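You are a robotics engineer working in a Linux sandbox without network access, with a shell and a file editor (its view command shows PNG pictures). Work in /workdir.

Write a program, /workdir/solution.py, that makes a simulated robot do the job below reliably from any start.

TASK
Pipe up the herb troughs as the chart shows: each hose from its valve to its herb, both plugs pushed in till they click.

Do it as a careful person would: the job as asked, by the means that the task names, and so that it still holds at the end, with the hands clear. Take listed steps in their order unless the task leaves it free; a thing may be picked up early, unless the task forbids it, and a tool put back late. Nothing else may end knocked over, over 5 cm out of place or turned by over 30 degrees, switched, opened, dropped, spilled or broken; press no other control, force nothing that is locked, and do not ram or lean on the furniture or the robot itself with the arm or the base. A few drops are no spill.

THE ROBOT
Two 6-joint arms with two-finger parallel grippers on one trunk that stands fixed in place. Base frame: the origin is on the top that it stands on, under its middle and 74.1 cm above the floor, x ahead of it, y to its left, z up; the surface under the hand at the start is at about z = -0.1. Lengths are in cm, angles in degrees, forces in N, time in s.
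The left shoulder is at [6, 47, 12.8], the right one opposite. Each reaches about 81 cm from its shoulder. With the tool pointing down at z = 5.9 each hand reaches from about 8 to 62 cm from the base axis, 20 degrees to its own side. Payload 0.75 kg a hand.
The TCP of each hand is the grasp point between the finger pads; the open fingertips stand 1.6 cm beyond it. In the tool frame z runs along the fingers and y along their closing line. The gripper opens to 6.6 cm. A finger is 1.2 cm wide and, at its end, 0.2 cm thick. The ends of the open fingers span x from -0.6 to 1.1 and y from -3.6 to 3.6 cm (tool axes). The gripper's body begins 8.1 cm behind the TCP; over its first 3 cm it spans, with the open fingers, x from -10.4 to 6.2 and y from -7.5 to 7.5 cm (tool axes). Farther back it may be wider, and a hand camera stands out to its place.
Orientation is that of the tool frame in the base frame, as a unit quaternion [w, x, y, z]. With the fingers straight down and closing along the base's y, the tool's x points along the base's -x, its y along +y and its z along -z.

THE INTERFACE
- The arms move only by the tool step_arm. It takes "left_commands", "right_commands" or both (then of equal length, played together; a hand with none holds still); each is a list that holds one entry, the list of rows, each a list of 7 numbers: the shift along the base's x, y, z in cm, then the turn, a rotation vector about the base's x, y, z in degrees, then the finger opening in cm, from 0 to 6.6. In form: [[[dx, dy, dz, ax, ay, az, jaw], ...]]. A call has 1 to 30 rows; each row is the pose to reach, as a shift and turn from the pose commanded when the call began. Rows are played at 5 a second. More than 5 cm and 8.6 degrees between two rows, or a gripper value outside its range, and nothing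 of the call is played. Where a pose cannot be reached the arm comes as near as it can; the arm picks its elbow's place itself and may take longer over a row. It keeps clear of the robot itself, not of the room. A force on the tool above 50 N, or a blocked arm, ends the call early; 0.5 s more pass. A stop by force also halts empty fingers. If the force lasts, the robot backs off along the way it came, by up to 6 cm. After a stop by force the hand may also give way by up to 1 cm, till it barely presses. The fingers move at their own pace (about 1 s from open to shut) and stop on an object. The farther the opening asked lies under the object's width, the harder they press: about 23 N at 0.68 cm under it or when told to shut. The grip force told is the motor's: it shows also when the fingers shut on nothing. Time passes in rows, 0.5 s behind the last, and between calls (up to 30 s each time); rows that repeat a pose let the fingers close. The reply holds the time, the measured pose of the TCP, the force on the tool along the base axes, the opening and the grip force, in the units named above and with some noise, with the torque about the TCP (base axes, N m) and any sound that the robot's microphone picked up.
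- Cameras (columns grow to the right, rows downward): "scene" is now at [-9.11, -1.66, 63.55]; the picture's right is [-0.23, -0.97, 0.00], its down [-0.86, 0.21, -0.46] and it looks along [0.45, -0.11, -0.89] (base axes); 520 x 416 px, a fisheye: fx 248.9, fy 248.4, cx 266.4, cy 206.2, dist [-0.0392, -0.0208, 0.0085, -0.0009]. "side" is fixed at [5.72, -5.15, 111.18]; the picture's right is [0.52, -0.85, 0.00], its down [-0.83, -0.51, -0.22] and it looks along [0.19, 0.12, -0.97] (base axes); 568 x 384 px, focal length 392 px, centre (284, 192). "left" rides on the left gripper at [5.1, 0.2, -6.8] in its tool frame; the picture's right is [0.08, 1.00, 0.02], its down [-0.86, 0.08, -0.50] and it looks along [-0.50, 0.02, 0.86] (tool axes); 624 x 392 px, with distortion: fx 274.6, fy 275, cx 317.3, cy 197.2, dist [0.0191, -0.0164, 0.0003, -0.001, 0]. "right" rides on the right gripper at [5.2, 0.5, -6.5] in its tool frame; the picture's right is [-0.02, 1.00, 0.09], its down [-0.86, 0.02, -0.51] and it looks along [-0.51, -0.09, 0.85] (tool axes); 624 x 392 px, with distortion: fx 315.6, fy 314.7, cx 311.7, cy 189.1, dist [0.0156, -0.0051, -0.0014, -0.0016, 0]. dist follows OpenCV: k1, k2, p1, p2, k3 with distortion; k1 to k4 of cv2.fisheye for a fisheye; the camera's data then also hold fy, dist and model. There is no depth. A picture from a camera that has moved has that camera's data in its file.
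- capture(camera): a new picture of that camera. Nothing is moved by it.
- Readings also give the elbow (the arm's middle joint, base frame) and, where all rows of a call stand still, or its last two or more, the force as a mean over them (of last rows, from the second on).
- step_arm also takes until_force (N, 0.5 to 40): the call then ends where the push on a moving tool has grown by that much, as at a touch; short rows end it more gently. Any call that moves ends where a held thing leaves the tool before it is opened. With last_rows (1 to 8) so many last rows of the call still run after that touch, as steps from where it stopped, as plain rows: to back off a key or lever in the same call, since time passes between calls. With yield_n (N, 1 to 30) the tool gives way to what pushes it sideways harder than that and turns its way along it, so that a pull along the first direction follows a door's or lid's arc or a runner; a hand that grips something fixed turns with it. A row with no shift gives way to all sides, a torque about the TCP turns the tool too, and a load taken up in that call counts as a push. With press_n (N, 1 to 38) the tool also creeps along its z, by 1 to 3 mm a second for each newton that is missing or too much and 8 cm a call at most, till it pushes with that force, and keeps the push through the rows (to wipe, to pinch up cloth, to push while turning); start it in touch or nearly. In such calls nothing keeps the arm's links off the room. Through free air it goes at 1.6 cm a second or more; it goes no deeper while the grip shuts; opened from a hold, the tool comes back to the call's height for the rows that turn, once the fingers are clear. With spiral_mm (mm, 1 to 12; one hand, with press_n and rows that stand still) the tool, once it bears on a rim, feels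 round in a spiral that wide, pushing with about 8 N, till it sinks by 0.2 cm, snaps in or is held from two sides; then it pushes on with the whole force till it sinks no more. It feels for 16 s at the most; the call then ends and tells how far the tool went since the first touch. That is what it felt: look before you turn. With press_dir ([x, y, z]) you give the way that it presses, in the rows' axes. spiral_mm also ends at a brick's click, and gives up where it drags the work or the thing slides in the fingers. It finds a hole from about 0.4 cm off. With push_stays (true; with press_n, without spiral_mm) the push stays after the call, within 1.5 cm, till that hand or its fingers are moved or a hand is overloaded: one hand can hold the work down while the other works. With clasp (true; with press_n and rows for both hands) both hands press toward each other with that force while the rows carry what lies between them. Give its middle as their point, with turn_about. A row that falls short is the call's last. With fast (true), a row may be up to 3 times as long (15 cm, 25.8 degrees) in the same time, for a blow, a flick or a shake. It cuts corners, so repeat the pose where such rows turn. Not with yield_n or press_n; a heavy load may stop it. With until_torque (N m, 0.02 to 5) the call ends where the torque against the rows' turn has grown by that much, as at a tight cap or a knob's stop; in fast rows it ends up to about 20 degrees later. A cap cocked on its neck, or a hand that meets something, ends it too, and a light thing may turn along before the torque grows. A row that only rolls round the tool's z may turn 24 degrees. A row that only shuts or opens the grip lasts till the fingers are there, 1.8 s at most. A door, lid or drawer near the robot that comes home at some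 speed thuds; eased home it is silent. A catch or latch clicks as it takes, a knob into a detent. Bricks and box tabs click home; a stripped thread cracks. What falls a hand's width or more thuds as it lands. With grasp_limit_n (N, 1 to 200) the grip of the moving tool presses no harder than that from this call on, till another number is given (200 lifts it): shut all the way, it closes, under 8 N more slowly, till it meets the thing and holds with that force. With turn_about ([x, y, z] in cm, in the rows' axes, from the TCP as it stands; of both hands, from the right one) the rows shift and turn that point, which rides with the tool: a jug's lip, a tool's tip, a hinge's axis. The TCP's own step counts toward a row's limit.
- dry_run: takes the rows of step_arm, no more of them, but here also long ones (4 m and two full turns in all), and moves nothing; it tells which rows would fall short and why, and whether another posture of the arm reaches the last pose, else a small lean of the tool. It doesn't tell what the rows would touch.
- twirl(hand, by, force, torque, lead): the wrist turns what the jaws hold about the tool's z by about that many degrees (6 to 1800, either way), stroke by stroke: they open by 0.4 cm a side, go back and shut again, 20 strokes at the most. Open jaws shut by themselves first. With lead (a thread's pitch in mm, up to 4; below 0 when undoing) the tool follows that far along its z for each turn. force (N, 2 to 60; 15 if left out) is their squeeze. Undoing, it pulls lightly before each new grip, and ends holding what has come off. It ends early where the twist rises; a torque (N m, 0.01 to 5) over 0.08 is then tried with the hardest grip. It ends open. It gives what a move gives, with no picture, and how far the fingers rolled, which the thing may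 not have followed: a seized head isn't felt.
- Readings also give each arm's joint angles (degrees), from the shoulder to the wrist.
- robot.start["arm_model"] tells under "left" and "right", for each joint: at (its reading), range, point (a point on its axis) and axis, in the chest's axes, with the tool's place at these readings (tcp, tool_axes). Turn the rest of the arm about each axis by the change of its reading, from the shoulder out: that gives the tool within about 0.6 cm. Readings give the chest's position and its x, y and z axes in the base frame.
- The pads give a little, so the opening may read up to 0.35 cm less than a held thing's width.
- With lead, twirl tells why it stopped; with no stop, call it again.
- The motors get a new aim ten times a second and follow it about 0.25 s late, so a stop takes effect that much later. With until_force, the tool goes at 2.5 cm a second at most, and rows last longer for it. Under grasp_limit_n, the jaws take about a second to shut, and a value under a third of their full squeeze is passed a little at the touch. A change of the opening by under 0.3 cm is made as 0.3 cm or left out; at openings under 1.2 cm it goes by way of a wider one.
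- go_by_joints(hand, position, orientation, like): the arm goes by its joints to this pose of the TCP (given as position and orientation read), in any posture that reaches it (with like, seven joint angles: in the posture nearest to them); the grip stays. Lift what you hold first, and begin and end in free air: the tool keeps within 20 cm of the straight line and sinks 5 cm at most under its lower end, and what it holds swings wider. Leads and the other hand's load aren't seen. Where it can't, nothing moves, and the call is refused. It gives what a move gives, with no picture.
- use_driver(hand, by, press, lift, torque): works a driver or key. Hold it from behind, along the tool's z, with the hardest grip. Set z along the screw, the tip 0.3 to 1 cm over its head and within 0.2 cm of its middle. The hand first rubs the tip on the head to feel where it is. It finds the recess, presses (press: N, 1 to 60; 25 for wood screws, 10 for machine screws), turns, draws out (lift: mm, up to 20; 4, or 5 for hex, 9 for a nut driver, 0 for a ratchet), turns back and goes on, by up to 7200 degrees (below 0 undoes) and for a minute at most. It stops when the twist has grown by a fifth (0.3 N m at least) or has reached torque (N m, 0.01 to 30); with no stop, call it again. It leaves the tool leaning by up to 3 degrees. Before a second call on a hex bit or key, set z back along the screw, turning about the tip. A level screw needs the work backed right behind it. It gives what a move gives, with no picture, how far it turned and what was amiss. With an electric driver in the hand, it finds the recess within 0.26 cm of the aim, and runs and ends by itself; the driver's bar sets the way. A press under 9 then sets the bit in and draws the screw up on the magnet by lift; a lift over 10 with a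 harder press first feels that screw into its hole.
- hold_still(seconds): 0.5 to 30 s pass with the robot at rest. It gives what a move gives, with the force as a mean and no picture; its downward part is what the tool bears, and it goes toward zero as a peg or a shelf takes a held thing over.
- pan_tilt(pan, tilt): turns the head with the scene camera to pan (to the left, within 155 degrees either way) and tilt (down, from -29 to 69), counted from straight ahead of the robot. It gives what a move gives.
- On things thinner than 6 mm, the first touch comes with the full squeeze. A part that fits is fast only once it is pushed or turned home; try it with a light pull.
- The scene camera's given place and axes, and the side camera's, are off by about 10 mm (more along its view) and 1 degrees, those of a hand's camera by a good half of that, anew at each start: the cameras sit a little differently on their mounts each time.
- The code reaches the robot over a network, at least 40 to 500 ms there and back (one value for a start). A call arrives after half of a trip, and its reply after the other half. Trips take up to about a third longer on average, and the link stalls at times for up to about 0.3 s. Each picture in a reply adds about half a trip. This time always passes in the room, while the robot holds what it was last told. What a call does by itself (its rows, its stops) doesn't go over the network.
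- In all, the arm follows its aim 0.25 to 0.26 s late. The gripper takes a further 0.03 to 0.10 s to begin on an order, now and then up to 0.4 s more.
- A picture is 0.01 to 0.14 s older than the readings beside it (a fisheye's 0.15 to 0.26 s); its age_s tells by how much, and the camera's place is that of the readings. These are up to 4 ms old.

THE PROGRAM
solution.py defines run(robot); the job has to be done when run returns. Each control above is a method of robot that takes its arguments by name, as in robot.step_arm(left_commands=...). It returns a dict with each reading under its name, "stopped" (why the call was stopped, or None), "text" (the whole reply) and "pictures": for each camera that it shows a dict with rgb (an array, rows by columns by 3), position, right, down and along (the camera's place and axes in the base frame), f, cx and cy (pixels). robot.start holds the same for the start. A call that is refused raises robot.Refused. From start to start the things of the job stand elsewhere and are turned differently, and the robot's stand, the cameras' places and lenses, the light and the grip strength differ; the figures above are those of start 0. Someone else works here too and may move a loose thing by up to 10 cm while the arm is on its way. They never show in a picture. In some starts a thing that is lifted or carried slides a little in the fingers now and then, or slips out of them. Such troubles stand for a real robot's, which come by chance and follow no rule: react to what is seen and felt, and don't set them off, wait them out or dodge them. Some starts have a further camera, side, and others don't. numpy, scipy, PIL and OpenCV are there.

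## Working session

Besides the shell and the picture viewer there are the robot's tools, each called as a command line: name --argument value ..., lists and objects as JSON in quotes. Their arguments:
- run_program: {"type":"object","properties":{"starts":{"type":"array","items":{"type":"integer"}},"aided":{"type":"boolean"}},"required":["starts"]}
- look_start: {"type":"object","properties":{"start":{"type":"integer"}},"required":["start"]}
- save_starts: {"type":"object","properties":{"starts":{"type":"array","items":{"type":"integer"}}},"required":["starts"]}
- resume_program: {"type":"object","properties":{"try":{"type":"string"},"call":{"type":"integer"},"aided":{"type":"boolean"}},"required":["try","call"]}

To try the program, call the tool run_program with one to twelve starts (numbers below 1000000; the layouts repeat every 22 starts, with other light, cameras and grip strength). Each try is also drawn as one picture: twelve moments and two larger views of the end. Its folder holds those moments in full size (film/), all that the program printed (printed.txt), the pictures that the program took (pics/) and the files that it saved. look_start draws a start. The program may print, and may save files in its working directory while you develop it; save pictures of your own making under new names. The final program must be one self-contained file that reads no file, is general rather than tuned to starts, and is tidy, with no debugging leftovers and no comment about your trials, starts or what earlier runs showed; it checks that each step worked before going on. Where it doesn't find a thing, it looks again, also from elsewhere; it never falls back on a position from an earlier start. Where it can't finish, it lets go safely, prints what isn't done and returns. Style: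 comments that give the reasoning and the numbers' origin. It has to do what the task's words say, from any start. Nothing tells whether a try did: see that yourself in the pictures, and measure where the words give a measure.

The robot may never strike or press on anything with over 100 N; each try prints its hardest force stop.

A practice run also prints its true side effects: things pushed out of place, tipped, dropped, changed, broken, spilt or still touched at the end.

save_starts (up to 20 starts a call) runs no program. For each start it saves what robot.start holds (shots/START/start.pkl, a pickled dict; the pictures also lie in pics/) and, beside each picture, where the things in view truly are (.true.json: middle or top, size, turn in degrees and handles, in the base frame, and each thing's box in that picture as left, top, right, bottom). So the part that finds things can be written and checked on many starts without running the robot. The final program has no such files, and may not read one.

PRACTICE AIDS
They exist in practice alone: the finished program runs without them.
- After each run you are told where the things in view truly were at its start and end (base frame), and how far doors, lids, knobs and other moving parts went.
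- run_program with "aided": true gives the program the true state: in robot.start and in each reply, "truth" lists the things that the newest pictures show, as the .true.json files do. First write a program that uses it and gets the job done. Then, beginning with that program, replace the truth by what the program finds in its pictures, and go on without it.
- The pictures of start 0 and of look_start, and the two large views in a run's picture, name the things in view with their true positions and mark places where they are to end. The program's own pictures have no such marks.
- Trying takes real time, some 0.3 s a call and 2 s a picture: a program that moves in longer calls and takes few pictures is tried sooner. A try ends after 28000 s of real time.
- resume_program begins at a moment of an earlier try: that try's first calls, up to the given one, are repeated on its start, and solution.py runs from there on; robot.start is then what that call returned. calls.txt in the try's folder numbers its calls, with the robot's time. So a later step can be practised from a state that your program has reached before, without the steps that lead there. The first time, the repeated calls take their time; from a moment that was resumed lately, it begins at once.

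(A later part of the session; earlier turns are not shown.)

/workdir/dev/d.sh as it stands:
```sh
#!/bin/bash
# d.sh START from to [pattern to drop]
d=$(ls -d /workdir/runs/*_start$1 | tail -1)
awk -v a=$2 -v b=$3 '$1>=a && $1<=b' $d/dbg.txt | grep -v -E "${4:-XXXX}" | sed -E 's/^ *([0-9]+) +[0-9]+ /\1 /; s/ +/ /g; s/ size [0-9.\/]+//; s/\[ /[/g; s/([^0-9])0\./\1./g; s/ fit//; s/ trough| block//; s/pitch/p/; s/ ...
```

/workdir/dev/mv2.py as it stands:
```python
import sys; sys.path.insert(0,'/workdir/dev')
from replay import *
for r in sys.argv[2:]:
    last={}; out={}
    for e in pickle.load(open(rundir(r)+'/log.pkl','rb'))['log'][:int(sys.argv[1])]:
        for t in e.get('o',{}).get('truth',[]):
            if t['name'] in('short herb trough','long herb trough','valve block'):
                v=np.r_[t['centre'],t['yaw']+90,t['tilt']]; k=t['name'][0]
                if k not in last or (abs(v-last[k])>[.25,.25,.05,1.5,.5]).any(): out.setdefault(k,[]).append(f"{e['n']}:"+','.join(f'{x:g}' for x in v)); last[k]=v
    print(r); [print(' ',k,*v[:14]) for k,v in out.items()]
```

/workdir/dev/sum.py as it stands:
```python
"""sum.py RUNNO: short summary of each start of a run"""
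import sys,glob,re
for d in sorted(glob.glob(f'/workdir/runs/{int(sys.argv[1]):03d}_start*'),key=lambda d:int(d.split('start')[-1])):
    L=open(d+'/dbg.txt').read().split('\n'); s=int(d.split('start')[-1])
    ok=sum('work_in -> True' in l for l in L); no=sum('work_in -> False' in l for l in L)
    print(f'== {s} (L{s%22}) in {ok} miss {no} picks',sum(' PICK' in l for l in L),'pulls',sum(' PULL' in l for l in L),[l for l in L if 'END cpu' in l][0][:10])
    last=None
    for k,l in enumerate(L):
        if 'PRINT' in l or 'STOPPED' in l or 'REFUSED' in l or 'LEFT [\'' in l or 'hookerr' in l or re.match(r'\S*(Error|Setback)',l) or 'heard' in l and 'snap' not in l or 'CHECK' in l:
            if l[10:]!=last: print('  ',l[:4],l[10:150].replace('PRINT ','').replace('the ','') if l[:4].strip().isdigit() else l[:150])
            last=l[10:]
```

```bash
cd /workdir; cat parts/50_plan.py; cat dev/t_job.py; cat dev/b.sh dev/build.sh
```

```text
# ---------------------------------------------------------------------------
# Choosing postures and ways that keep clear of the room
# ---------------------------------------------------------------------------
# Balls (x, y, z, radius; tool frame) that cover the nearly shut fingers, and the
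# hand: the fingers' rail, motor, camera, the bracket opposite it, and the wrist.
FINGERS = np.array([[x * front, y * side, z, r] for front in (1, -1) for side in (1, -1) for x, y, z, r in
                    [(0.2, 1.1, 1.1, 0.5), (0.5, 1.5, -0.7, 0.8), (0.8, 2.0, -2.4, 1.15),
                     (1.0, 2.5, -4.4, 1.6), (1.0, 3.0, -6.4, 2.0)]])
HAND = np.array([[0, 5.3, -9, 2.9], [0, -5.3, -9, 2.9], [0, 0, -11, 3.5], [5.3, 0, -7.6, 1.7],
                 [-6.5, 0, -11.5, 2.7], [-9.5, 0, -12, 3.0], [0, 0, -15, 3.5], [0, 0, -19, 4.3]])
PADDING = 0.4                           # by about so much the hand's balls are too large
CARRY = 3.0     # a carried plug's height above the sockets


def backed(p, rot, by=4.0):
    """A hand's pose, drawn back along its fingers."""
    return p - by * rot[:, 2], rot


def grip_pose(place, yaw, tilt, roll=0.0, pitch=0.0):
    """The hand's pose for a plug. The fingertips reach down to half a millimetre
    above its underside, and the pads cross it a little ahead of its middle,
    which leaves the spigot less leverage to tip it in the grip."""
    sin, cos = np.sin(np.radians(tilt)), np.cos(np.radians(tilt))
    height = FINGER_END * cos + max(0.6 * sin, -0.4 * sin) - BODY_R + 0.05
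    axes = turn([0, 0, yaw]) @ turn([0, -pitch, 0]) @ turn([roll, 0, 0])
    return place + axes @ [0.25 - height * sin / cos, 0, height], axes @ attitude(0, tilt)


class Planner:
    """Rates postures, and finds ways between them."""

    def __init__(self, boxes, chart, plug):
        self.boxes, self.chart, self.plug = boxes, chart, plug
        self.tether = None      # where the plug's hose is fixed, if its other end is connected

    def obstacles(self):
        """Origins, axes, lower and upper corners of the blocks to keep out of."""
        origin, axes = self.chart.frame()
        level = origin, turn([0, 0, yaw_of(axes[:, 0])])
        # The chart stands in the middle of a niche 122 cm wide, on two feet.
        blocks = [((origin, axes), cuboid([-0.3, 30], 22 * SIGNS, [-0.7, 31])),
                  (level, cuboid([14, 40], [-70, 70], [-20, 90])),
                  ((np.zeros(3), np.eye(3)), cuboid([-12, 5], [-5, 5], [-5, 75]))]      # the robot's post
        for side in (1, -1):
            blocks += [(level, cuboid([-90, 40], [60 * side, 90 * side], [-20, 90])),
                       (level, cuboid([-1.5, 14], [16 * side, 18.5 * side], [-20, -11]))]
        for box in self.boxes:
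            # Behind a plug that is in, the hose is still stiff where it begins to droop.
            plugs = [cuboid([-FACE - length, -FACE], y + radius * SIGNS, SOCKET_Z - droop + radius * SIGNS)
                     for y in box.filled for length, radius, droop in ((3.4, 0.6, 0), (6, 0.3, 0.5))]
            blocks += [((box.frame()[0], turn([0, 0, box.yaw])), part * box.belief.size) for part in box.bulk + plugs]
        return [np.array(column) for column in zip(*[(*frame, c.min(axis=0), c.max(axis=0)) for frame, c in blocks])]

    def gaps(self, points):
        origins, axes, low, high = self.obstacles()
        local = np.einsum("nbi,bij->nbj", points[:, None] - origins, axes)
        return norm(local - np.clip(local, low, high)).min(axis=1)

    def span(self, places):
        """How far the plug's hose has to reach from its fixed end."""
        return 0.0 if self.tether is None else norm(places - self.tether)

    def clearance(self, arm, track, margin=0.0, load=()):
        """The least room, less the margin, that the fingers with their load
        (more balls) have along a track, and that the rest of the arm has."""
        balls, centres = np.vstack([*load, FINGERS, HAND]), []
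        for q in track:
            tcp, tool, joints, _ = arm.chain.links(q)
            centres.append(np.vstack([tcp + balls[:, :3] @ tool.T, np.linspace(joints[4], joints[2], 6)]))
        centres, hand = np.array(centres), slice(len(balls) - len(HAND), len(balls))
        gaps = self.gaps(centres.reshape(-1, 3)).reshape(len(track), -1) - np.reshape(margin, (-1, 1))
        # The robot keeps the hand out of a drum round the arm's foot (sounded with dry_run).
        aside, above = norm(centres[:, hand, :2] - arm.chain.points[0, :2]), centres[:, hand, 2]
        drum = np.hypot(np.maximum(aside - 13, 0), np.maximum(above - 11.5, 0))
        gaps[:, hand] = np.min([gaps[:, hand], drum, above - arm.belief.table], axis=0)
        room = gaps.min(axis=0) - np.r_[balls[:, 3], np.full(5, 3.5), 6.0]      # forearm and elbow
        return room[:hand.start].min(), room[hand.start:].min()

    def strain(self, arm, track):
        """0 for easy postures, a few units for awkward ones, inf for impossible ones."""
        if not arm.chain.allows(track, 6):
            return np.inf
        fingers, hand = self.clearance(arm, track)
        stretch = max(map(arm.chain.stretch, track))
        if fingers < 0 or hand < -PADDING or stretch > 59.7:
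            return np.inf
        straight_wrist = ramp(abs(track[:, 4]).min(), 22, 4)    # there its rolling joints must spin
        return (2 * ramp(hand, 1.5, 0) + 2 * ramp(hand, 0, -PADDING) + 2 * ramp(stretch, 56, 60)
                + 4 * straight_wrist ** 2 + ramp(abs(track[:, 3]).max(), 100, 170))

    def rate(self, arm, poses):
        """The strain of a short run of poses, in the posture with the wrist bent down."""
        shoulder, (p, rot) = arm.chain.points[0], poses[0]
        swing = wrap(yaw_of(p - 20 * rot[:, 2] - shoulder) - yaw_of(arm.chain.tcp - shoulder))
        q = arm.chain.at + [swing * arm.chain.axes[0, 2], 0, 0, 0, 0, 0]
        lead_in = arm.chain.follow(q, between([arm.chain.pose(q), poses[0]], 15, 25))
        if lead_in is None:
            return np.inf
        return self.strain(arm, arm.chain.follow(wrap(lead_in[-1]), poses))

    def route(self, arm, goal):
        """Poses to pass on the way to the goal: none if the straight line is
        free, else the shortest detour. Height counts double, since lifting a
        plug drags its hose about. None if there is no way."""
        (p0, r0), (p1, r1) = arm.pose(), goal
        halfway = turn(turn_of(r1 @ r0.T) / 2) @ r0
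        middles = (p0 + p1) / 2 + cuboid([6, 0, -6, -12, -20], [-16, -8, 0, 8, 16], [0, 6, 13])
        detour = norm(middles - p0) + norm(middles - p1) + middles[:, 2]
        middles = middles[np.argsort(detour)]
        high = [np.r_[p[:2], max(p[2], 22.0)] for p in (p0, p1)]
        options = [[], *([(middle, halfway)] for middle in middles), [(p0 + 6 * UP, r0), (p1 + 6 * UP, r1)],
                   [(high[0], r0), (high[1], r1)]]
        # The wrist may have to turn the long way round.
        options += [[(high[0], r0), ((high[0] + high[1]) / 2, attitude(yaw, 0)), (high[1], r1)] for yaw in (0, 90, -90)]
        load = ()
        if self.plug.arm is arm:
            load = np.c_[(self.plug.world(cuboid([-2, 0.7, 2], [0], [0])) - p0) @ r0, [0.4, 0.7, 0.2]]
            # No detour may draw the hose taut; the shortest is 40 cm long, and bends at both ends.
            leash = max(self.span(p0), self.span(p1), 31) + 1
            options = [via for via in options if all(self.span(p) < leash for p, _ in via)]
        ways = []
        for via in options:
            poses = between([(p0, r0), *via, goal], 3.0, 6.0)
            track = arm.chain.follow(arm.q, poses)
            if not arm.chain.allows(track, 5) or abs(np.diff([arm.q, *track], axis=0)).max() > 35:
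                continue
            # A moving arm strays by a centimetre or two. The first step is
            # excused: the hand may start close to something.
            first = int(len(track) > 1)
            stray = [0.25 * max(min(norm(p - p0) - 3, norm(p - p1)), 0) for p, _ in poses[first:]]
            for margin in (0.0, 0.6, 1.4, 2.9):
                fingers, hand = self.clearance(arm, track[first:], np.minimum(stray, margin), load)
                if fingers < 0 or hand < -PADDING:
                    break
                ways.append((margin, via))
            else:
                return via
        return max(ways, key=lambda way: way[0], default=(0, None))[1]

    def go(self, arm, goal):
        via = self.route(arm, goal)
        if via is None:
            raise Setback(f"the {arm.name} arm finds no free way")
        arm.move(*goal, via=via)




# ---- dev hooks
OV=None
def hook(cls,name,before=None,after=None):
    f=getattr(cls,name)
    def g(*a,**k):
        if before: before(*a,**k)
        r=f(*a,**k)
        if after:
            try: after(r,*a,**k)
            except Exception as e: dbg('hookerr',name,repr(e))
        return r
    setattr(cls,name,g)
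def perr(P):
    if not t_plugs(P.colour): return ''
    at,ax=P.frame(); tp,td=t_near(P.colour,at); ax=square_up(ax)
    return f'err {(at-tp)@ax} yaw {wrap(yaw_of(ax[:,0])-yaw_of(td)):.0f} pitch {pitch_of(ax[:,0]):.0f}/{pitch_of(td):.0f}'
def berr(b):
    t_boxes(); k=b.name[0]
    if k not in TB: return ''
    return f'err {np.r_[b.frame()[0]-TB[k]["c"],b.yaw-TB[k]["yaw"]]} size {b.belief.size:.3f}/{TB[k]["s"]:.3f}'
def a_accept(r,fit,*a,**k):
    th=fit.thing; name=getattr(th,'name',type(th).__name__)
    extra=perr(th) if isinstance(th,Plug) else berr(th) if isinstance(th,Box) else ''
    if isinstance(th,Plug) and th.arm: extra=f'held {th.belief.x[th.pose]} '+extra
    dbg('      fit',f'p{SPY.pic}',name,'ok' if r else 'NO',f'{fit.met:.2f}/{fit.seen:.0f} z{norm(fit.z):.1f}',extra)
    if OV: OV(fit)
hook(Fit,'accept',after=a_accept)
hook(Job,'grip',before=lambda j,arm,t,*a,**k:dbg('PICK',arm.name,j.plug.colour,j.belief.x[j.plug.pose],*a,t),after=lambda r,j,arm,*a,**k:dbg('  gripped',arm.opening,j.belief.x[j.plug.pose]))
hook(Job,'connect',before=lambda j,arm,e:dbg(' CONNECT',e,e.y,np.array(j.approach(arm,e,j.plug.tilt))))
hook(Job,'reseat',before=lambda j,e:dbg(' CONNECT',e,e.y,'CHECK reseat'))
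ROLL=[0]
hook(Arm,'tow',after=lambda r,a,poses,**k:r or dbg(' TUG',a.pose()[0],'short',float(norm(a.pose()[0]-poses[-1][0]))))
hook(Job,'work_in',before=lambda j,arm,e,ro:dbg('  work_in roll',ro),after=lambda r,j,arm,e,ro:dbg('  work_in ->',r if e.clicked or not r else 'Stuck'))
hook(Job,'twist',before=lambda j,arm,pose,angles,push:dbg('    twist',int(angles),float(push)))
hook(Job,'lay_down',before=lambda *a,**k:dbg(' LAY DOWN'))
hook(Job,'way_in',after=lambda r,j,v:dbg(' WAY',j.plug.colour,f'p{SPY.pic}',np.array(r)))
hook(Job,'plan_pull',after=lambda r,j,v,e:dbg(' PULL',f'p{SPY.pic}',e,r and (r[0].name,r[1][0],r[2][0])))
hook(Arm,'set_jaw',after=lambda r,a,jaw:jaw==0 and dbg('   shut',a.opening))
hook(Job,'search',before=lambda j,e:dbg('CHECK search',e))
hook(Job,'fetch',before=lambda j,e,p,a:dbg('FETCH',e,p))
hook(Job,'measure_depth',after=lambda r,j,e:dbg('DEPTH' if r is not None and r>.7 else 'CHECK depth',e,r))
hook(Job,'survey',before=lambda j,arm,b:dbg('SURVEY',arm.name,b.name))
hook(Job,'prepare',after=lambda r,j:dbg('ENDS' if [e.y for e in j.ends]==[7.62,3.81,0,-3.81,-7.62,-4.28,7.59,4.28,0,-7.59] else 'CHECK ENDS',[(e.colour[0],e.box.name[0],e.y) for e in j.ends]))
hook(Job,'candidates',after=lambda r,j:dbg('CANDS',f'p{SPY.pic}',' '.join(f'{o[1].colour[0]}{o[1].box.name[0]}({o[2][0]:.0f},{o[2][1]:.0f},{o[3]:.0f})' for o in r)))
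def a_sight(r,j,arm,end,*a,**k):
    s=''; t_boxes(); key=end.box.name[0]
    if key in TB and t_plugs(j.plug.colour):
        tp,td=t_near(j.plug.colour,j.plug.frame()[0]); so,yaw=t_socket(key,end.y)
        fresh=any(t['name'][0]==key and t['name'] in NOM for t in SPY.truth)
        s=f'true {(tp+td*TIP*TB[key]["s"]-so)@turn([0,0,yaw])} yaw {wrap(yaw_of(td)-yaw):.0f} pitch {pitch_of(td):.0f}'+('' if fresh else ' (stale)')
    dbg('    sight',r[1],'' if r[0] else 'unseen',s)
hook(Job,'sight_socket',after=a_sight)
def a_move(r,arm,p,rot,*a,**k):
    at,ax=arm.pose(); q=arm.chain.solve(p,rot,arm.q)
    if norm(at-p)>MOVE_TOL and k.get('push') is None: dbg('     moveerr',arm.name[0],at-p,'dq',arm.q-q,'q',arm.q.round(0))
MOVE_TOL=float(__import__('os').environ.get('MOVE_TOL',0.6))
hook(Arm,'move',after=a_move)
def test(robot): return _run(robot)
#!/bin/bash
/workdir/dev/build.sh dev/aid.py dev/t_job.py
#!/bin/bash
cd /workdir; cat parts/*.py > dev/sol.py
if [ -n "$1" ]; then cat dev/sol.py $* dev/devlog.py > solution.py; else cp dev/sol.py solution.py; fi
python3 -m py_compile solution.py
```

```bash
cd /workdir; python3 dev/sum.py 037 | cut -c1-260; python3 dev/mv2.py 1300 037_start55 037_start50 037_start44 037_start39 | cut -c1-200
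```

```text
== 23 (L1) in 10 miss 1 picks 16 pulls 2  939  1624
    127  white plug at long trough: plug sits badly in fingers
    554  red plug at valve block: socket is not where it was
    939  All hoses are connected.
== 36 (L14) in 10 miss 0 picks 10 pulls 4  820  1722
    820  All hoses are connected.
== 37 (L15) in 10 miss 0 picks 11 pulls 3  755  1441
    250  yellow plug at valve block: plug sits badly in fingers
    755  All hoses are connected.
== 38 (L16) in 10 miss 0 picks 12 pulls 3  820  1606
    200  yellow plug at long trough: fingers do not get round plug
    328  yellow plug at long trough: plug is not to be seen in fingers
    330     heard thud
    820  All hoses are connected.
== 39 (L17) in 5 miss 14 picks 13 pulls 3 1251  2222
     70  orange plug at valve block: plug sits badly in fingers
    276  orange plug at valve block: plug does not go in
    608  white plug at valve block: plug does not go in
    854  blue plug at valve block: plug does not go in
   1034  red plug at valve block: socket is not where it was
   1041  STOPPED stopped in row 7 (left hand): force on tool passed its limit at 50 N (readings are from after stop); commanded 
   Runt RuntimeError: call cap
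== 42 (L20) in 10 miss 0 picks 10 pulls 2  711  1267
    711  All hoses are connected.
== 44 (L0) in 10 miss 9 picks 15 pulls 3 1073  1840
    597     heard thud
    677  red plug at valve block: plug does not go in
   1073  All hoses are connected.
== 48 (L4) in 10 miss 0 picks 11 pulls 1  710  1346
    293  white plug at long trough: socket cannot be reached with this grip
    710  All hoses are connected.
== 50 (L6) in 10 miss 2 picks 10 pulls 1  926  2195
    926  All hoses are connected.
== 55 (L11) in 9 miss 5 picks 16 pulls 8 1130  2191
    359  red plug at valve block: plug is not to be seen in fingers
    481  red plug at short trough: plug does not go in
    675  STOPPED stopped in row 4 (left hand): held thing left tool; commanded pose is now measured one
    676  red plug at valve block: left arm stopped in row 4 (left hand): held thing left tool; commanded pose is now t
    860  red plug at valve block: plug cannot be taken as it lies
   1045  yellow plug at valve block: socket cannot be reached with this grip
   1130  Not done: red plug at valve block
== 62 (L18) in 10 miss 2 picks 12 pulls 2  854  1779
    430  white plug at valve block: fingers do not get round plug
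    722  blue plug at valve block: plug has slid in fingers
    854  All hoses are connected.
== 112 (L2) in 10 miss 0 picks 10 pulls 1  664  1130
    664  All hoses are connected.
037_start55
  v 1:49.7,2.1,4,-24,0
  s 10:50.5,27.2,5.7,1,0 330:50.5,27.2,5.7,3,0 355:50.4,27,5.7,6,0 356:49.6,25.5,5.7,17,0 357:49,23.9,5.7,25,0 358:45.5,22.7,5.7,49,0 367:45.9,23,5.7,47,0 369:45.6,24,5.7,37,0 412:45.9,24.4,5.7,38,0 4
  l 36:55.1,-22.9,5.9,52,0
037_start50
  v 1:52.5,-0.2,4.1,-5,0
  s 4:55.4,23.8,5.7,-25,0
  l 10:54.8,-29.9,6,-61,0 153:54.4,-29.8,6,-59,0 159:54.4,-30,6,-61,0 162:54.2,-30.3,6,-61,0 165:54.1,-30.6,6,-62,0 174:54.1,-30.7,6,-64,0 177:53.8,-30.8,6,-63,0 178:54.1,-30.8,6,-64,0 183:53.6,-30.9,
037_start44
  v 1:47.2,-1.4,4.5,-18,0
  l 10:47,-28.3,6.4,29,0
  s 22:42.9,21,6.1,-61,0
037_start39
  l 1:44.3,-24.7,6.3,2,0
  s 22:52.4,24.2,6.1,-20,0 732:52.6,24.3,6.1,-22,0 983:52.5,24.4,6.1,-19,0 985:52,24.4,6.1,-14,0 989:51.6,23.8,6.1,-6,0 990:51.5,23.3,6.1,1,0 991:51.4,22.6,6.1,8,0 992:51.5,21.8,6.1,17,0 993:51.6,20.9
  v 30:58.5,0.8,4.5,-44,0 221:58.5,0.5,4.5,-43,0 237:58.6,0.3,4.5,-41,0 261:58.9,0.2,4.5,-40,0 272:59.3,0.1,4.5,-38,0 334:59.6,0,4.5,-37,0 340:59.8,-0.1,4.5,-35,0 361:60.1,-0.4,4.5,-33,0 385:60.4,-0.6
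```

```bash
cd /workdir; python3 dev/ins.py 037 44 55 39 50| cut -c1-220; cat dev/ins.py
```

```text
_start39
  107 ol r28 r-10 (5,6) (15,12) -1 0 2 2 3 3 4 4 4 5 6 6 7 8 in(5,3) F 3.5 
  194 ov r35 r40 (7,-1) (-4,-11) -2 1 0 -0 1 1 1 1 0 1 1 1 1  F 4.0 False
  235 ov r35 r40 (-3,15) (7,12) -2 0 -2 -2  F 2.0 False
  253 ov r35 r40 (4,-10) (0,-12) -2 0 -1 1 0 1 -1 -1 -1  F 2.5 False
  326 ov l35 r0 (16,-12) (12,-2) -1 0 0 -0 -1 -1 -1 -1  F 2.0 False
  356 ov l35 r0 (-10,1) (-7,-3) -2 -1 -0 -0 -0 1 0  F 2.0 False
  383 ov l35 r0 (-2,-5) (-5,3) -1 -0 -0 1 1 1 1 1 1 0 -0  F 2.0 False
  454 wl r35 r-10 (6,3) (8,1) -1 0 0 1 1 1 2 3 4 4 4 4 5 7 in(1,1) F 4.6 
  536 wv l42 r-10 (-2,-1) (5,8) -2 -0 -0 -1 -1 -0 -2 -2  F 2.0 False
  566 wv l42 r-10 (-3,5) (-2,11) -2 -0 -1 -1 -0 -0  F 2.0 False
  590 wv l42 r-10 (3,-6) (-5,-12) -2 -1 -0 -0 -1 -1 -1  F 2.0 False
  658 yl r42 r0 (-0,-1) (12,-3) -0 1 1 2 4 3 4 4 4 in(-3,4) F 3.5 
  722 bs l28 r0 (10,-0) (7,-5) -0 3 5 5 6 6 7 in(-0,-1) F 2.0 
  783 bv l42 r-10 (7,-1) (-4,-8) -1 0 -0 -0 -1 1 -1 -1  F 2.0 False
  813 bv l42 r-10 (2,15) (-4,11) -1 -0 -1 -1 0 0 0 -0 -1  F 2.5 False
  845 bv l42 r-10 (3,-13) (-13,-0) -1 -0 -0 -1 -1  F 2.0 False
  908 yv l48 r-10 (-6,8) (-8,-3) -1 -0 -0 -0 -1 -0 -1  F 2.0 False
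  937 yv l48 r-10 (4,25) (-3,15) -1 -0 0 1 2 2 3 3 3 4 6 in(2,0) F 2.5 
  1029 rv l48 r10 (-72,-50) (-96,-53) -7 -7  F 0 False
_start44
  87 bs l35 r-10 (-11,-1) (-0,3) -1 2 4 5 6 7 in(-3,-0) F 2.0 
  146 bv l35 r10 (-0,-2) (9,-2) -1 2 4 5 6 7 in(-5,-1) F 2.0 
  210 wv r35 r10 (1,-9) (-4,-12) -1 1 2 3 3 4 4 5 5 5 6 6 7 in(-4,1) F 3.0 
  295 wl r28 r0 (-8,-1) (0,-6) -1 2 4 5 6 in(-2,7) F 2.0 
  344 rs l28 r-10 (-3,3) (-2,-0) 0 4 6 7 in(-2,2) F 2.0 
  422 yl r35 r-20 (-10,-2) (1,8) -1 2 4 4 5 5 6 7 7 8 in(-1,2) F 2.0 
  483 ov r35 r0 (4,-13) (2,2) -2 2 3 3 3 4 5 5 6 7 in(1,2) F 2.5 
  553 ol r28 r0 (-7,2) (1,-6) -1 3 4 5 6 7 in(2,5) F 2.0 
  635 rv l35 r30 (1,-5) (4,0) -0 -0  F 0 False
  647 rv l35 r30 (8,19) (-4,14) -1 3 5 6 6 5 3 -1 in(2,-6) F 2.0 False
  674 rv l35 r30 (-1,-15) (3,-9) -0 -0  F 0 False
  722 rv l28 r30 (22,5) (8,12) -0 3 5 5 3 1 in(-1,-4) F 2.0 False
  743 rv l28 r30 (-18,11) (-19,9) -8 -8  F 0 False
  755 rv l28 r30 (6,-3) (-27,-34) -8 -8  F 0 False
  803 rv l28 r30 (-8,10) (-6,24) -0 2 2 -1 in(-5,0) F 2.0 False
  820 rv l28 r30 (12,-9) (-1,-15) -0 3 3 0 in(-7,-4) F 2.0 False
  837 rv l28 r30 (18,-5) (17,-12) 0 2 4 4 -0 in(3,-8) F 2.0 False
  917 rv l22 r20 (-14,-3) (-14,4) 0 4 6 7 8 8 in(-1,-10) F 2.5 
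  1025 yv l22 r0 (5,-8) (-3,1) -0 2 4 5 6 6 7 8 in(-3,-1) F 2.0 
_start50
  77 yv l35 r0 (4,-8) (4,-3) -0 2 3 4 6 7 8 9 10 10 in(-0,-8) F 2.0 
  145 yl r28 r30 (4,-5) (-1,-3) -2 0 1 2 4 4 4 4 4 4 5 4 5 4 4 5 5 5 5 5 5 5 5 4 3 2 0 in(-4,2) F 3.0 False
  230 yl r28 r30 (5,10) (7,13) -1 1 3 4 4 4 4 4 5 4 5 5 5 5 5 5 6 6 6 7 6 5 5 4 3 2 -5 in(-5,2) F 2.0 False
  314 yl r28 r30 (3,-18) (2,-17) -1 1 2 3 3 4 4 4 4 5 5 5 6 6 6 7 7 8 in(-5,2) F 2.0 
  400 wl r28 r0 (2,-0) (3,1) -1 1 3 4 4 5 5 5 5 6 6 6 7 7 7 8 in(-6,1) F 2.5 
  483 wv r35 r10 (4,1) (1,2) -2 2 4 5 6 6 7 8 in(-1,-2) F 2.0 
  544 rs l28 r0 (-9,1) (3,1) -0 3 5 6 7 8 9 in(-3,-4) F 2.0 
  600 rv l35 r0 (-2,2) (-8,-0) -0 2 4 5 6 7 8 in(0,-2) F 2.0 
  658 bv l42 r0 (-1,8) (-2,6) -1 2 3 4 5 5 6 7 in(2,-2) F 2.0 
  746 bs l28 r0 (-5,-3) (-1,-3) -1 3 4 5 6 7 in(-1,2) F 2.0 
  804 ol r42 r0 (0,-11) (1,-2) -0 2 3 5 6 6 6 6 7 8 8 in(3,-0) F 2.0 
  877 ov r35 r0 (10,-6) (7,5) -0 2 4 5 6 8 in(-1,0) F 2.0 
_start55
  84 yl r28 r0 (6,5) (4,-2) -1 3 5 6 7 8 in(0,2) F 2.0 
  133 wv l35 r0 (3,1) (-3,-1) -1 3 4 5 6 8 in(2,1) F 2.0 
  192 wl r35 r10 (-6,6) (-2,-1) -1 2 4 5 6 7 in(2,2) F 2.0 
  246 bs l22 r0 (-1,-3) (-4,-1) -1 3 5 6 6 8 in(1,2) F 2.0 
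  293 bv l28 r0 (7,1) (-6,-3) -0 3 5 6 in(-2,1) F 2.0 
  407 rs l48 r-10 (2,-0) (-8,6) -2 -0 -0 0 -0  F 2.0 False
  428 rs l48 r-10 (3,3) (-8,21) -3 -3 -3  F 2.0 False
  443 rs l48 r-10 (-7,-14) (3,-8) -2 0 0 1 2 3 4 3 3 3 4 4 3 2 1 in(5,-0) F 2.0 False
  527 rs l35 r0 (12,11) (9,11) -1 0 1 0 1 1 1 -3  F 2.0 False
  557 rs l35 r0 (-9,-12) (-10,-4) -2 0 1 1 1 2 2 3 4 4 4 4 4 4 3 1 -3 in(3,-0) F 2.0 False
  614 rs l35 r0 (-3,-4) (3,-4) -1 1 3 4 4 4 4 5 5 5 6 7 in(5,1) F 2.5 
  749 ov r35 r10 (-13,-3) (12,6) -1 1 3 4 5 5 6 6 7 8 in(-1,1) F 2.5 
  830 ol r35 r10 (-11,3) (-14,2) -2 2 4 5 6 7 in(8,2) F 2.0 
  1090 yv l35 r10 (6,1) (-7,4) -0 4 6 7 8 in(-0,-0) F 2.0 
"""ins.py RUNNO: one line per insertion try: belief before; then depth(y,z) in 0.1 mm"""
import sys,glob,re,numpy as np
def vec(s): return np.array(s.split(),float)
for d in sorted(glob.glob(f'/workdir/runs/{int(sys.argv[1]):03d}_start*'),key=lambda d:int(d.split('start')[-1])):
    if sys.argv[2:] and d.split('start')[-1] not in sys.argv[2:]: continue
    print(d[-8:]); cur=None; arm=name=''; last=None
    for l in open(d+'/dbg.txt'):
        w=l.split()
        if ' PICK' in l: arm=w[3][0]+w[-1]
        if 'CONNECT' in l: name=w[4][0]+w[8][0]
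        if 'work_in roll' in l: F=0; cur=[]; head=f'{w[0]} {name} {arm} r{w[4]}'; pre=last
        if ' twist ' in l and float(w[-1])>0: F=max(F,float(w[-1]))
        if ' sight ' in l:
            last=vec(re.findall(r'\[([^\]]*)\]',l)[0])
            if cur is not None: cur.append(last)
        if cur is not None and ('work_in ->' in l or 'PRINT' in l):
            f=lambda v:','.join(f'{100*x:.0f}' for x in v[1:]); ins=[c for c in cur if c[0]>.2]
            print(' ',head,f'({f(pre)})',f'({f(cur[0])})' if cur else '',' '.join(f'{10*b[0]:.0f}' for b in cur),f'in({f(np.mean(ins,0))})' if ins else '','F',F,w[-1] if w[-1]!='True' else ''); cur=None
```

```bash
cd /workdir; python3 dev/ev.py 55 295 410 | cut -c1-200; dev/d.sh 55 320 362 | cut -c1-200
```

```text
55: 305True
311 rv [35 31 -0] Wp108 [0 0 0 1] 317PULL p109 left,[29,21,1],[29,10,1] TUG [29.2 17.2 1.4] short 7.6
335 rv [36 29 -0] Wp111 [.87 0 3.25 1] PICK l[36 29 1 40 -3] 0 35 352CON 359!plug is not to be seen in fingers 359LAY
371 rs [34 33 -0] Wp119 [0 0 0 0] PICK l[34 33 1 54 2] 0 48 388CON
323 shut .31
330 TUG [29.18 17.23 1.45] short 7.57
335 p110 short ok .87/70 z.2 err [-.15 -.27 -.08 .35]
335 CANDS p110 yv(35,-5,70) rv(36,29,40) rs(37,38,30) ov(32,-20,-10) ol(27,-31,-10)
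335 FETCH the red plug at the valve [36.02 29.45 -.08]
337 p111 Plug ok .99/68 z.7 err [-.18 -.24 -.26] y -2 p -3/-7
337 WAY red p111 [.87 . 3.25 1. ]
337 PICK left red [35.61 29.09 .74 39.86 -3.41] .00 35
339 p112 Plug ok .67/63 z1.5 err [.01 -.15 -.14] y -3 p -6/-7
341 p113 Plug ok 1.00/61 z.7 err [-.02 -.1 -.07] y -3 p -7/-7
343 p114 Plug ok 1.00/61 z.8 err [-.12 -.08 . ] y -3 p -7/-7
348 p115 Plug ok 1.00/55 z.5 err [-.17 -.06 .03] y -3 p -8/-7
349 shut 1.32
349 gripped 1.32 [.35 . .99 . -35.55]
351 p116 Plug ok .77/61 z.4 held [.28 . 1.04 -.23 -35.64] err [-.21 -.01 .06] y -3 p -8/-7
352 CONNECT the red plug at the valve 7.62 [.79 20. -4. 3. ]
359 p117 Plug NO .48/60 z.5 held [.28 . 1.04 -.23 -35.64] err [-.07 -.22 .17] y -0 p -1/0
359 PRINT the red plug at the valve: the plug is not to be seen in the fingers
359 LAY DOWN
```

```bash
cd /workdir; python3 dev/scenes.py 55 250 400 2; cat dev/scenes.py | head -30; cat dev/pp.py
```

```text
"""scenes.py START first last [scale]: scene pictures (by round) cropped"""
import sys; sys.path.insert(0,'/workdir/dev')
from replay import *
d=rundir(sys.argv[1]); files=sorted([f for f in glob.glob(d+'/pics/*.png') if '/000_' not in f],key=lambda f:int(f.split('/')[-1].split('_')[0]))
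n={e['o']['pic']:e['n'] for e in pickle.load(open(d+'/log.pkl','rb'))['log'] if 'pic' in e.get('o',{})}
sc=[(k+1,f) for k,f in enumerate(files) if 'scene' in f and int(sys.argv[2])<=n[k+1]<=int(sys.argv[3])]
mont([np.uint8(255*(cv2.imread(f)[130:350,110:420]/255.)**.7) for k,f in sc],'/workdir/view/a.png',min(4,len(sc)),float(sys.argv[4]) if sys.argv[4:] else 1.5,[str(n[k]) for k,f in sc])
"""pp.py START:pic ... : raw pictures -> view/a.png"""
import sys; sys.path.insert(0,'/workdir/dev')
from replay import *
ims=[]
for a in sys.argv[1:]:
    s,p=a.split(':'); ims.append(np.uint8(255*(cv2.imread(Replay(rundir(s)).files[int(p)-1])/255.)**.7))
mont(ims,'/workdir/view/a.png',min(3,len(ims)),0.8 if len(ims)>2 else 1.0,sys.argv[1:])
```

View /workdir/view/a.png

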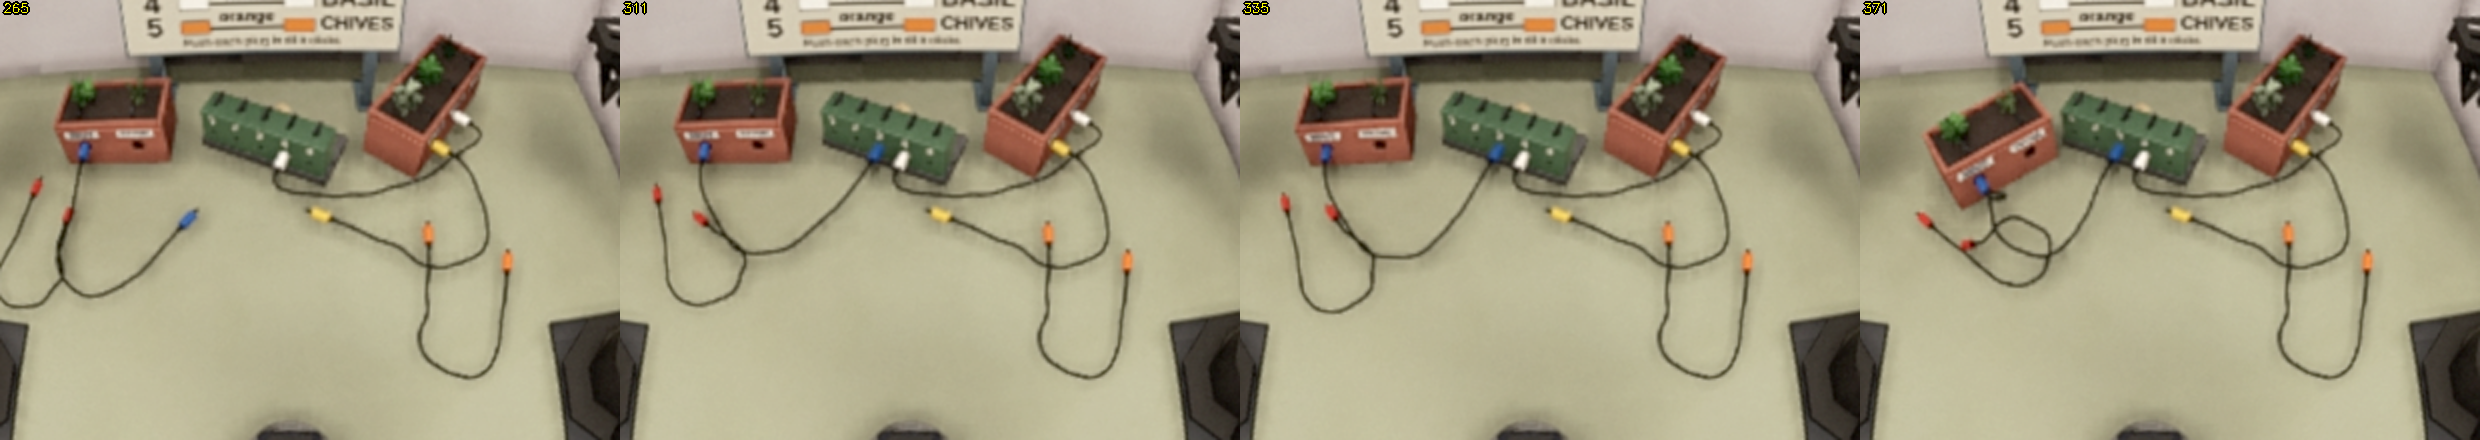

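```bash
cd /workdir; python3 dev/pp.py 55:108 55:109 55:111 55:115 55:116 55:117
```

```text
(no output)
```

View /workdir/view/a.png

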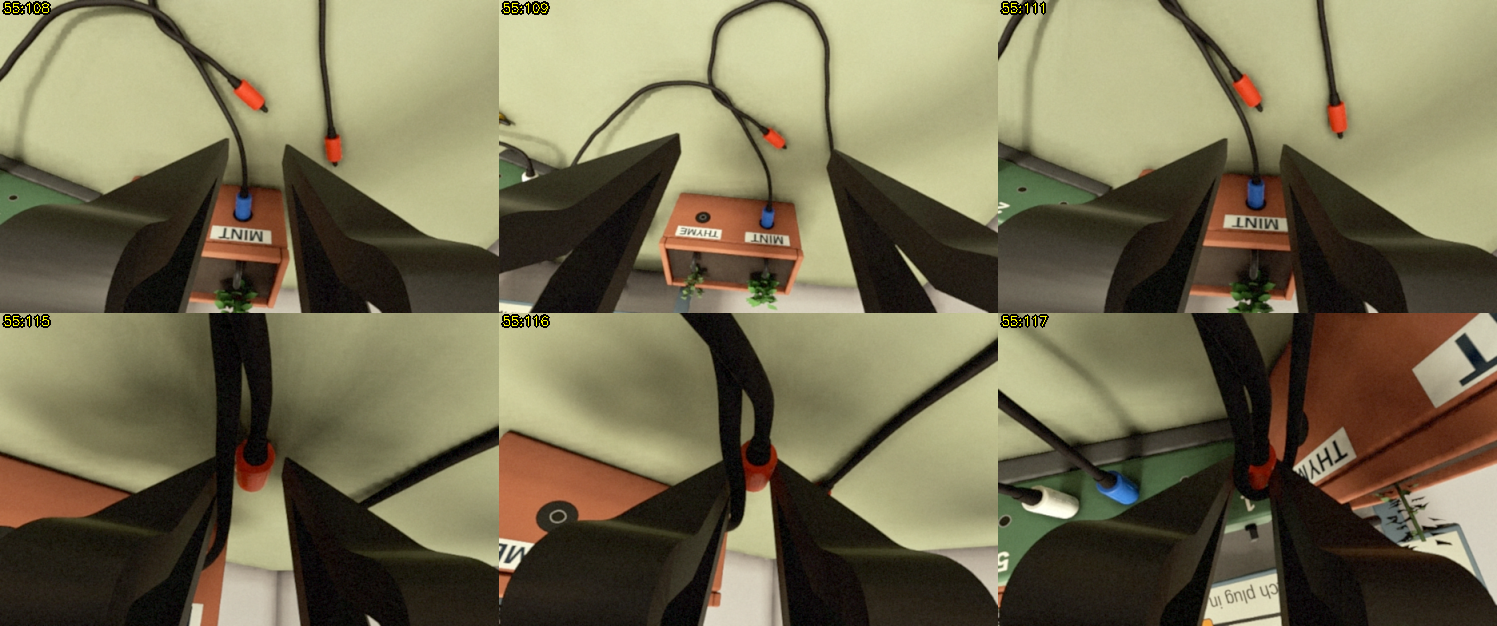

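```bash
cd /workdir; cat dev/bx.py; python3 dev/bx.py 39 186 240 right v | cut -c1-200; dev/d.sh 39 184 240 'fit|Plug|valve' | cut -c1-160
```

```text
"""bx.py START from to: per call force, TCP, true box pose, true tip (box frame)"""
import sys,glob,pickle,numpy as np
sys.path.insert(0,'/workdir/dev')
from sol import *
np.set_printoptions(suppress=True,linewidth=200,precision=1)
d=sorted(glob.glob(f'/workdir/runs/*_start{sys.argv[1]}'))[-1]
L=pickle.load(open(d+'/log.pkl','rb'))['log']; a,b=int(sys.argv[2]),int(sys.argv[3]); arm=sys.argv[4]; name=sys.argv[5]
c0=None
for e in L:
    if not a<=e['n']<=b or 'o' not in e: continue
    o=e['o']; t=[t for t in o.get('truth',[]) if t['name'].startswith(name) and 'hose' not in t['name']]
    if t: R=turn([0,0,t[0]['yaw']+90]); c=np.r_[t[0]['centre'],t[0]['yaw'],t[0]['tilt']]; c0=c if c0 is None else c0
    if e['call']=='capture':
        if t: print('     box',np.r_[(c-c0)[:3]@R,(c-c0)[3:]])
    elif c0 is not None:
        p=np.array(o[arm+'_position']); 
        if 'p0' not in dir(): p0=p
        print(e['n'],'F',np.array(o[arm+'_contact_force'])@R,'p',(10*(p-p0))@R,len(list(e['kw'].values())[0][0]),'rows',o['time'],end='\n' if L[e['n']]['call']!='capture' else '')
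186 F [-0.1  0.9  3. ] p [0. 0. 0.] 6 rows 311.8     box [0. 0. 0. 0. 0.]
188 F [-7.8 17.1 -3.6] p [11.1 -2.7 -1.8] 4 rows 313.4     box [0. 0. 0. 0. 0.]
190 F [-4.9 11.8 -4.4] p [21.1 -2.8  0.7] 4 rows 315.0     box [0. 0. 0. 0. 0.]
192 F [-1.9  2.5 -5.7] p [26.   0.1  2.2] 4 rows 316.6     box [0. 0. 0. 0. 0.]
194 F [-5.5 16.4 -3.5] p [33.1 -1.7  0.9] 4 rows 318.1     box [0. 0. 0. 0. 0.]
196 F [-6.5 18.3 -3. ] p [35.5 -1.5  2.3] 30 rows 324.9
197 F [-6.6 17.4 -3.5] p [35.  -1.7  1.8] 3 rows 326.1     box [0. 0. 0. 0. 0.]
199 F [  3.1 -15.    0.6] p [35.1 -1.5  2.6] 30 rows 333.0
200 F [  2.8 -15.2   0.7] p [35.5 -1.7  3. ] 3 rows 334.1     box [0. 0. 0. 0. 0.]
202 F [-6.9 16.3 -3.3] p [36.7 -1.6  1.9] 30 rows 341.0
203 F [-7.3 16.3 -2.6] p [36.2 -1.9  1.7] 3 rows 342.1     box [0. 0. 0. 0. 0.]
205 F [  1.3 -11.9  -0.4] p [36.4 -2.7  1.6] 30 rows 349.0
206 F [  2.  -13.8   0.5] p [36.8 -2.3  1.9] 3 rows 350.1     box [0. 0. 0. 0. 0.]
208 F [-7.7 17.6 -4. ] p [37.4 -3.1  1.6] 26 rows 356.1     box [ 0.1 -0.1  0.   0.   0. ]
210 F [  1.6 -14.3  -0.3] p [38.8 -4.5  1.9] 26 rows 362.1     box [ 0.1 -0.1  0.   1.   0. ]
212 F [-7.3 17.5 -4.7] p [38.5 -4.9  1.9] 30 rows 368.9
213 F [-6.8 15.4 -4.3] p [38.2 -4.7  1.8] 3 rows 370.1     box [ 0.1 -0.1  0.   1.   0. ]
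215 F [  4.1 -13.    0.3] p [38.  -4.9  1.8] 30 rows 377.0
216 F [  2.4 -13.2   0. ] p [38.2 -5.1  2.2] 3 rows 378.1     box [ 0.1 -0.1  0.   1.   0. ]
218 F [-7.3 14.5 -2.6] p [39.5 -5.   1.7] 30 rows 385.0
219 F [-7.7 16.  -3.4] p [39.2 -5.3  1.5] 3 rows 386.2     box [ 0.1 -0.1  0.   1.   0. ]
221 F [  1.3 -14.1   0.2] p [39.4 -5.6  1.9] 26 rows 392.2     box [ 0.2 -0.2  0.   1.   0. ]
223 F [-7.3 14.5 -3.3] p [42.  -8.2  1.9] 26 rows 398.2     box [ 0.3 -0.3  0.   2.   0. ]
     box [ 0.3 -0.3  0.   2.   0. ]
226 F [  6.7 -15.2   1.9] p [ 9.4 -8.   4.7] 7 rows 400.6
227 F [-5.  17.7 -3.1] p [ 4.8 -9.1  3.2] 4 rows 402.0     box [ 0.3 -0.3  0.   2.   0. ]
229 F [-0.9  5.3 -5.8] p [16.9 -9.1  1.4] 5 rows 403.8     box [ 0.3 -0.3  0.   2.   0. ]
231 F [-4.3 12.4 -4.6] p [26.2 -8.7  1.6] 4 rows 405.4     box [ 0.3 -0.3  0.   2.   0. ]
233 F [-5.3 16.2 -4.5] p [33.5 -8.3  3.2] 4 rows 406.9     box [ 0.3 -0.3  0.   2.   0. ]
235 F [-4.9 15.5 -3.9] p [38.3 -7.3  2.9] 3 rows 408.3     box [ 0.3 -0.3  0.   2.   0. ]
237 F [-6.7 17.1 -4.7] p [42.9 -8.7  2.4] 30 rows 415.1
238 F [-5.8 18.1 -4.8] p [42.3 -9.1  2.2] 3 rows 416.2     box [ 0.4 -0.3  0.   3.   0. ]
240 F [  1.9 -14.2   0.2] p [ 40.6 -10.9   2.6] 30 rows 423.2
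185 sight [-3.92 .11 3.19] true [-4.11 .28 3.16] y -1 p 2
187 sight [-3.46 .07 -.2 ] true [-3.54 .17 -.22] y 0 p 0
189 sight [-2.38 -.2 -.39] true [-2.48 -.06 -.42] y 0 p 0
191 sight [-1.37 -.21 -.13] true [-1.49 -.08 -.12] y 0 p 0
193 sight [-.88 .07 -.01] true [-.92 .19 -.02] y 0 p 0
194 work_in roll 40
195 sight [-.16 -.04 -.11] true [-.22 .04 -.12] y 0 p 0
195 twist 8 2.00
198 sight [.08 -.09 -. ] true [-.01 -.04 .02] y 0 p 1
198 twist -8 2.00
201 sight [.02 -.03 .09] true [-.01 -.04 .08] y 0 p 0
201 twist 8 2.50
204 sight [-.01 -.1 -.02] true [.06 .03 -.02] y 0 p 0
204 twist -8 3.00
207 sight [.13 -.05 .01] true [.13 -.04 -.02] y 0 p 0
207 twist 22 3.00
209 sight [.11 -.04 -.04] true [.13 -.04 -.02] y 0 p 0
209 twist -22 3.50
211 sight [.09 -.06 .03] true [.14 .03 -.02] y -1 p 0
211 twist 8 2.00
214 sight [.06 -.05 -. ] true [.07 . -.02] y 0 p 0
214 twist -8 2.50
217 sight [.02 -.07 .07] true [.07 . .08] y 0 p 0
217 twist 8 3.00
220 sight [.11 -.03 -.03] true [.14 -.07 -.02] y 0 p 0
220 twist -22 3.50
222 sight [.1 -.05 .02] true [.14 .07 .08] y 0 p 0
222 twist 22 4.00
224 sight [.09 -.06 -.01] true [.22 -.07 -.02] y -1 p 0
225 sight [.07 -.07 -.01] true [.22 -.07 -.02] y -1 p 0
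226 work_in -> False
228 sight [-3.6 -.04 .16] true [-3.46 .06 .08] y 1 p 0
230 sight [-2.37 -.06 -.01] true [-2.26 .06 -.02] y 1 p 0
232 sight [-1.45 -.06 -.03] true [-1.41 .02 -.02] y 1 p 0
234 sight [-.76 -.03 .15] true [-.63 .01 .18] y 0 p 0
235 work_in roll 40
236 sight [-.21 .07 .12] true [-.06 .16 .08] y 1 p 0
236 twist 8 2.00
239 sight [. .02 .04] true [.02 .12 .08] y -1 p 0
239 twist -8 1.50
```

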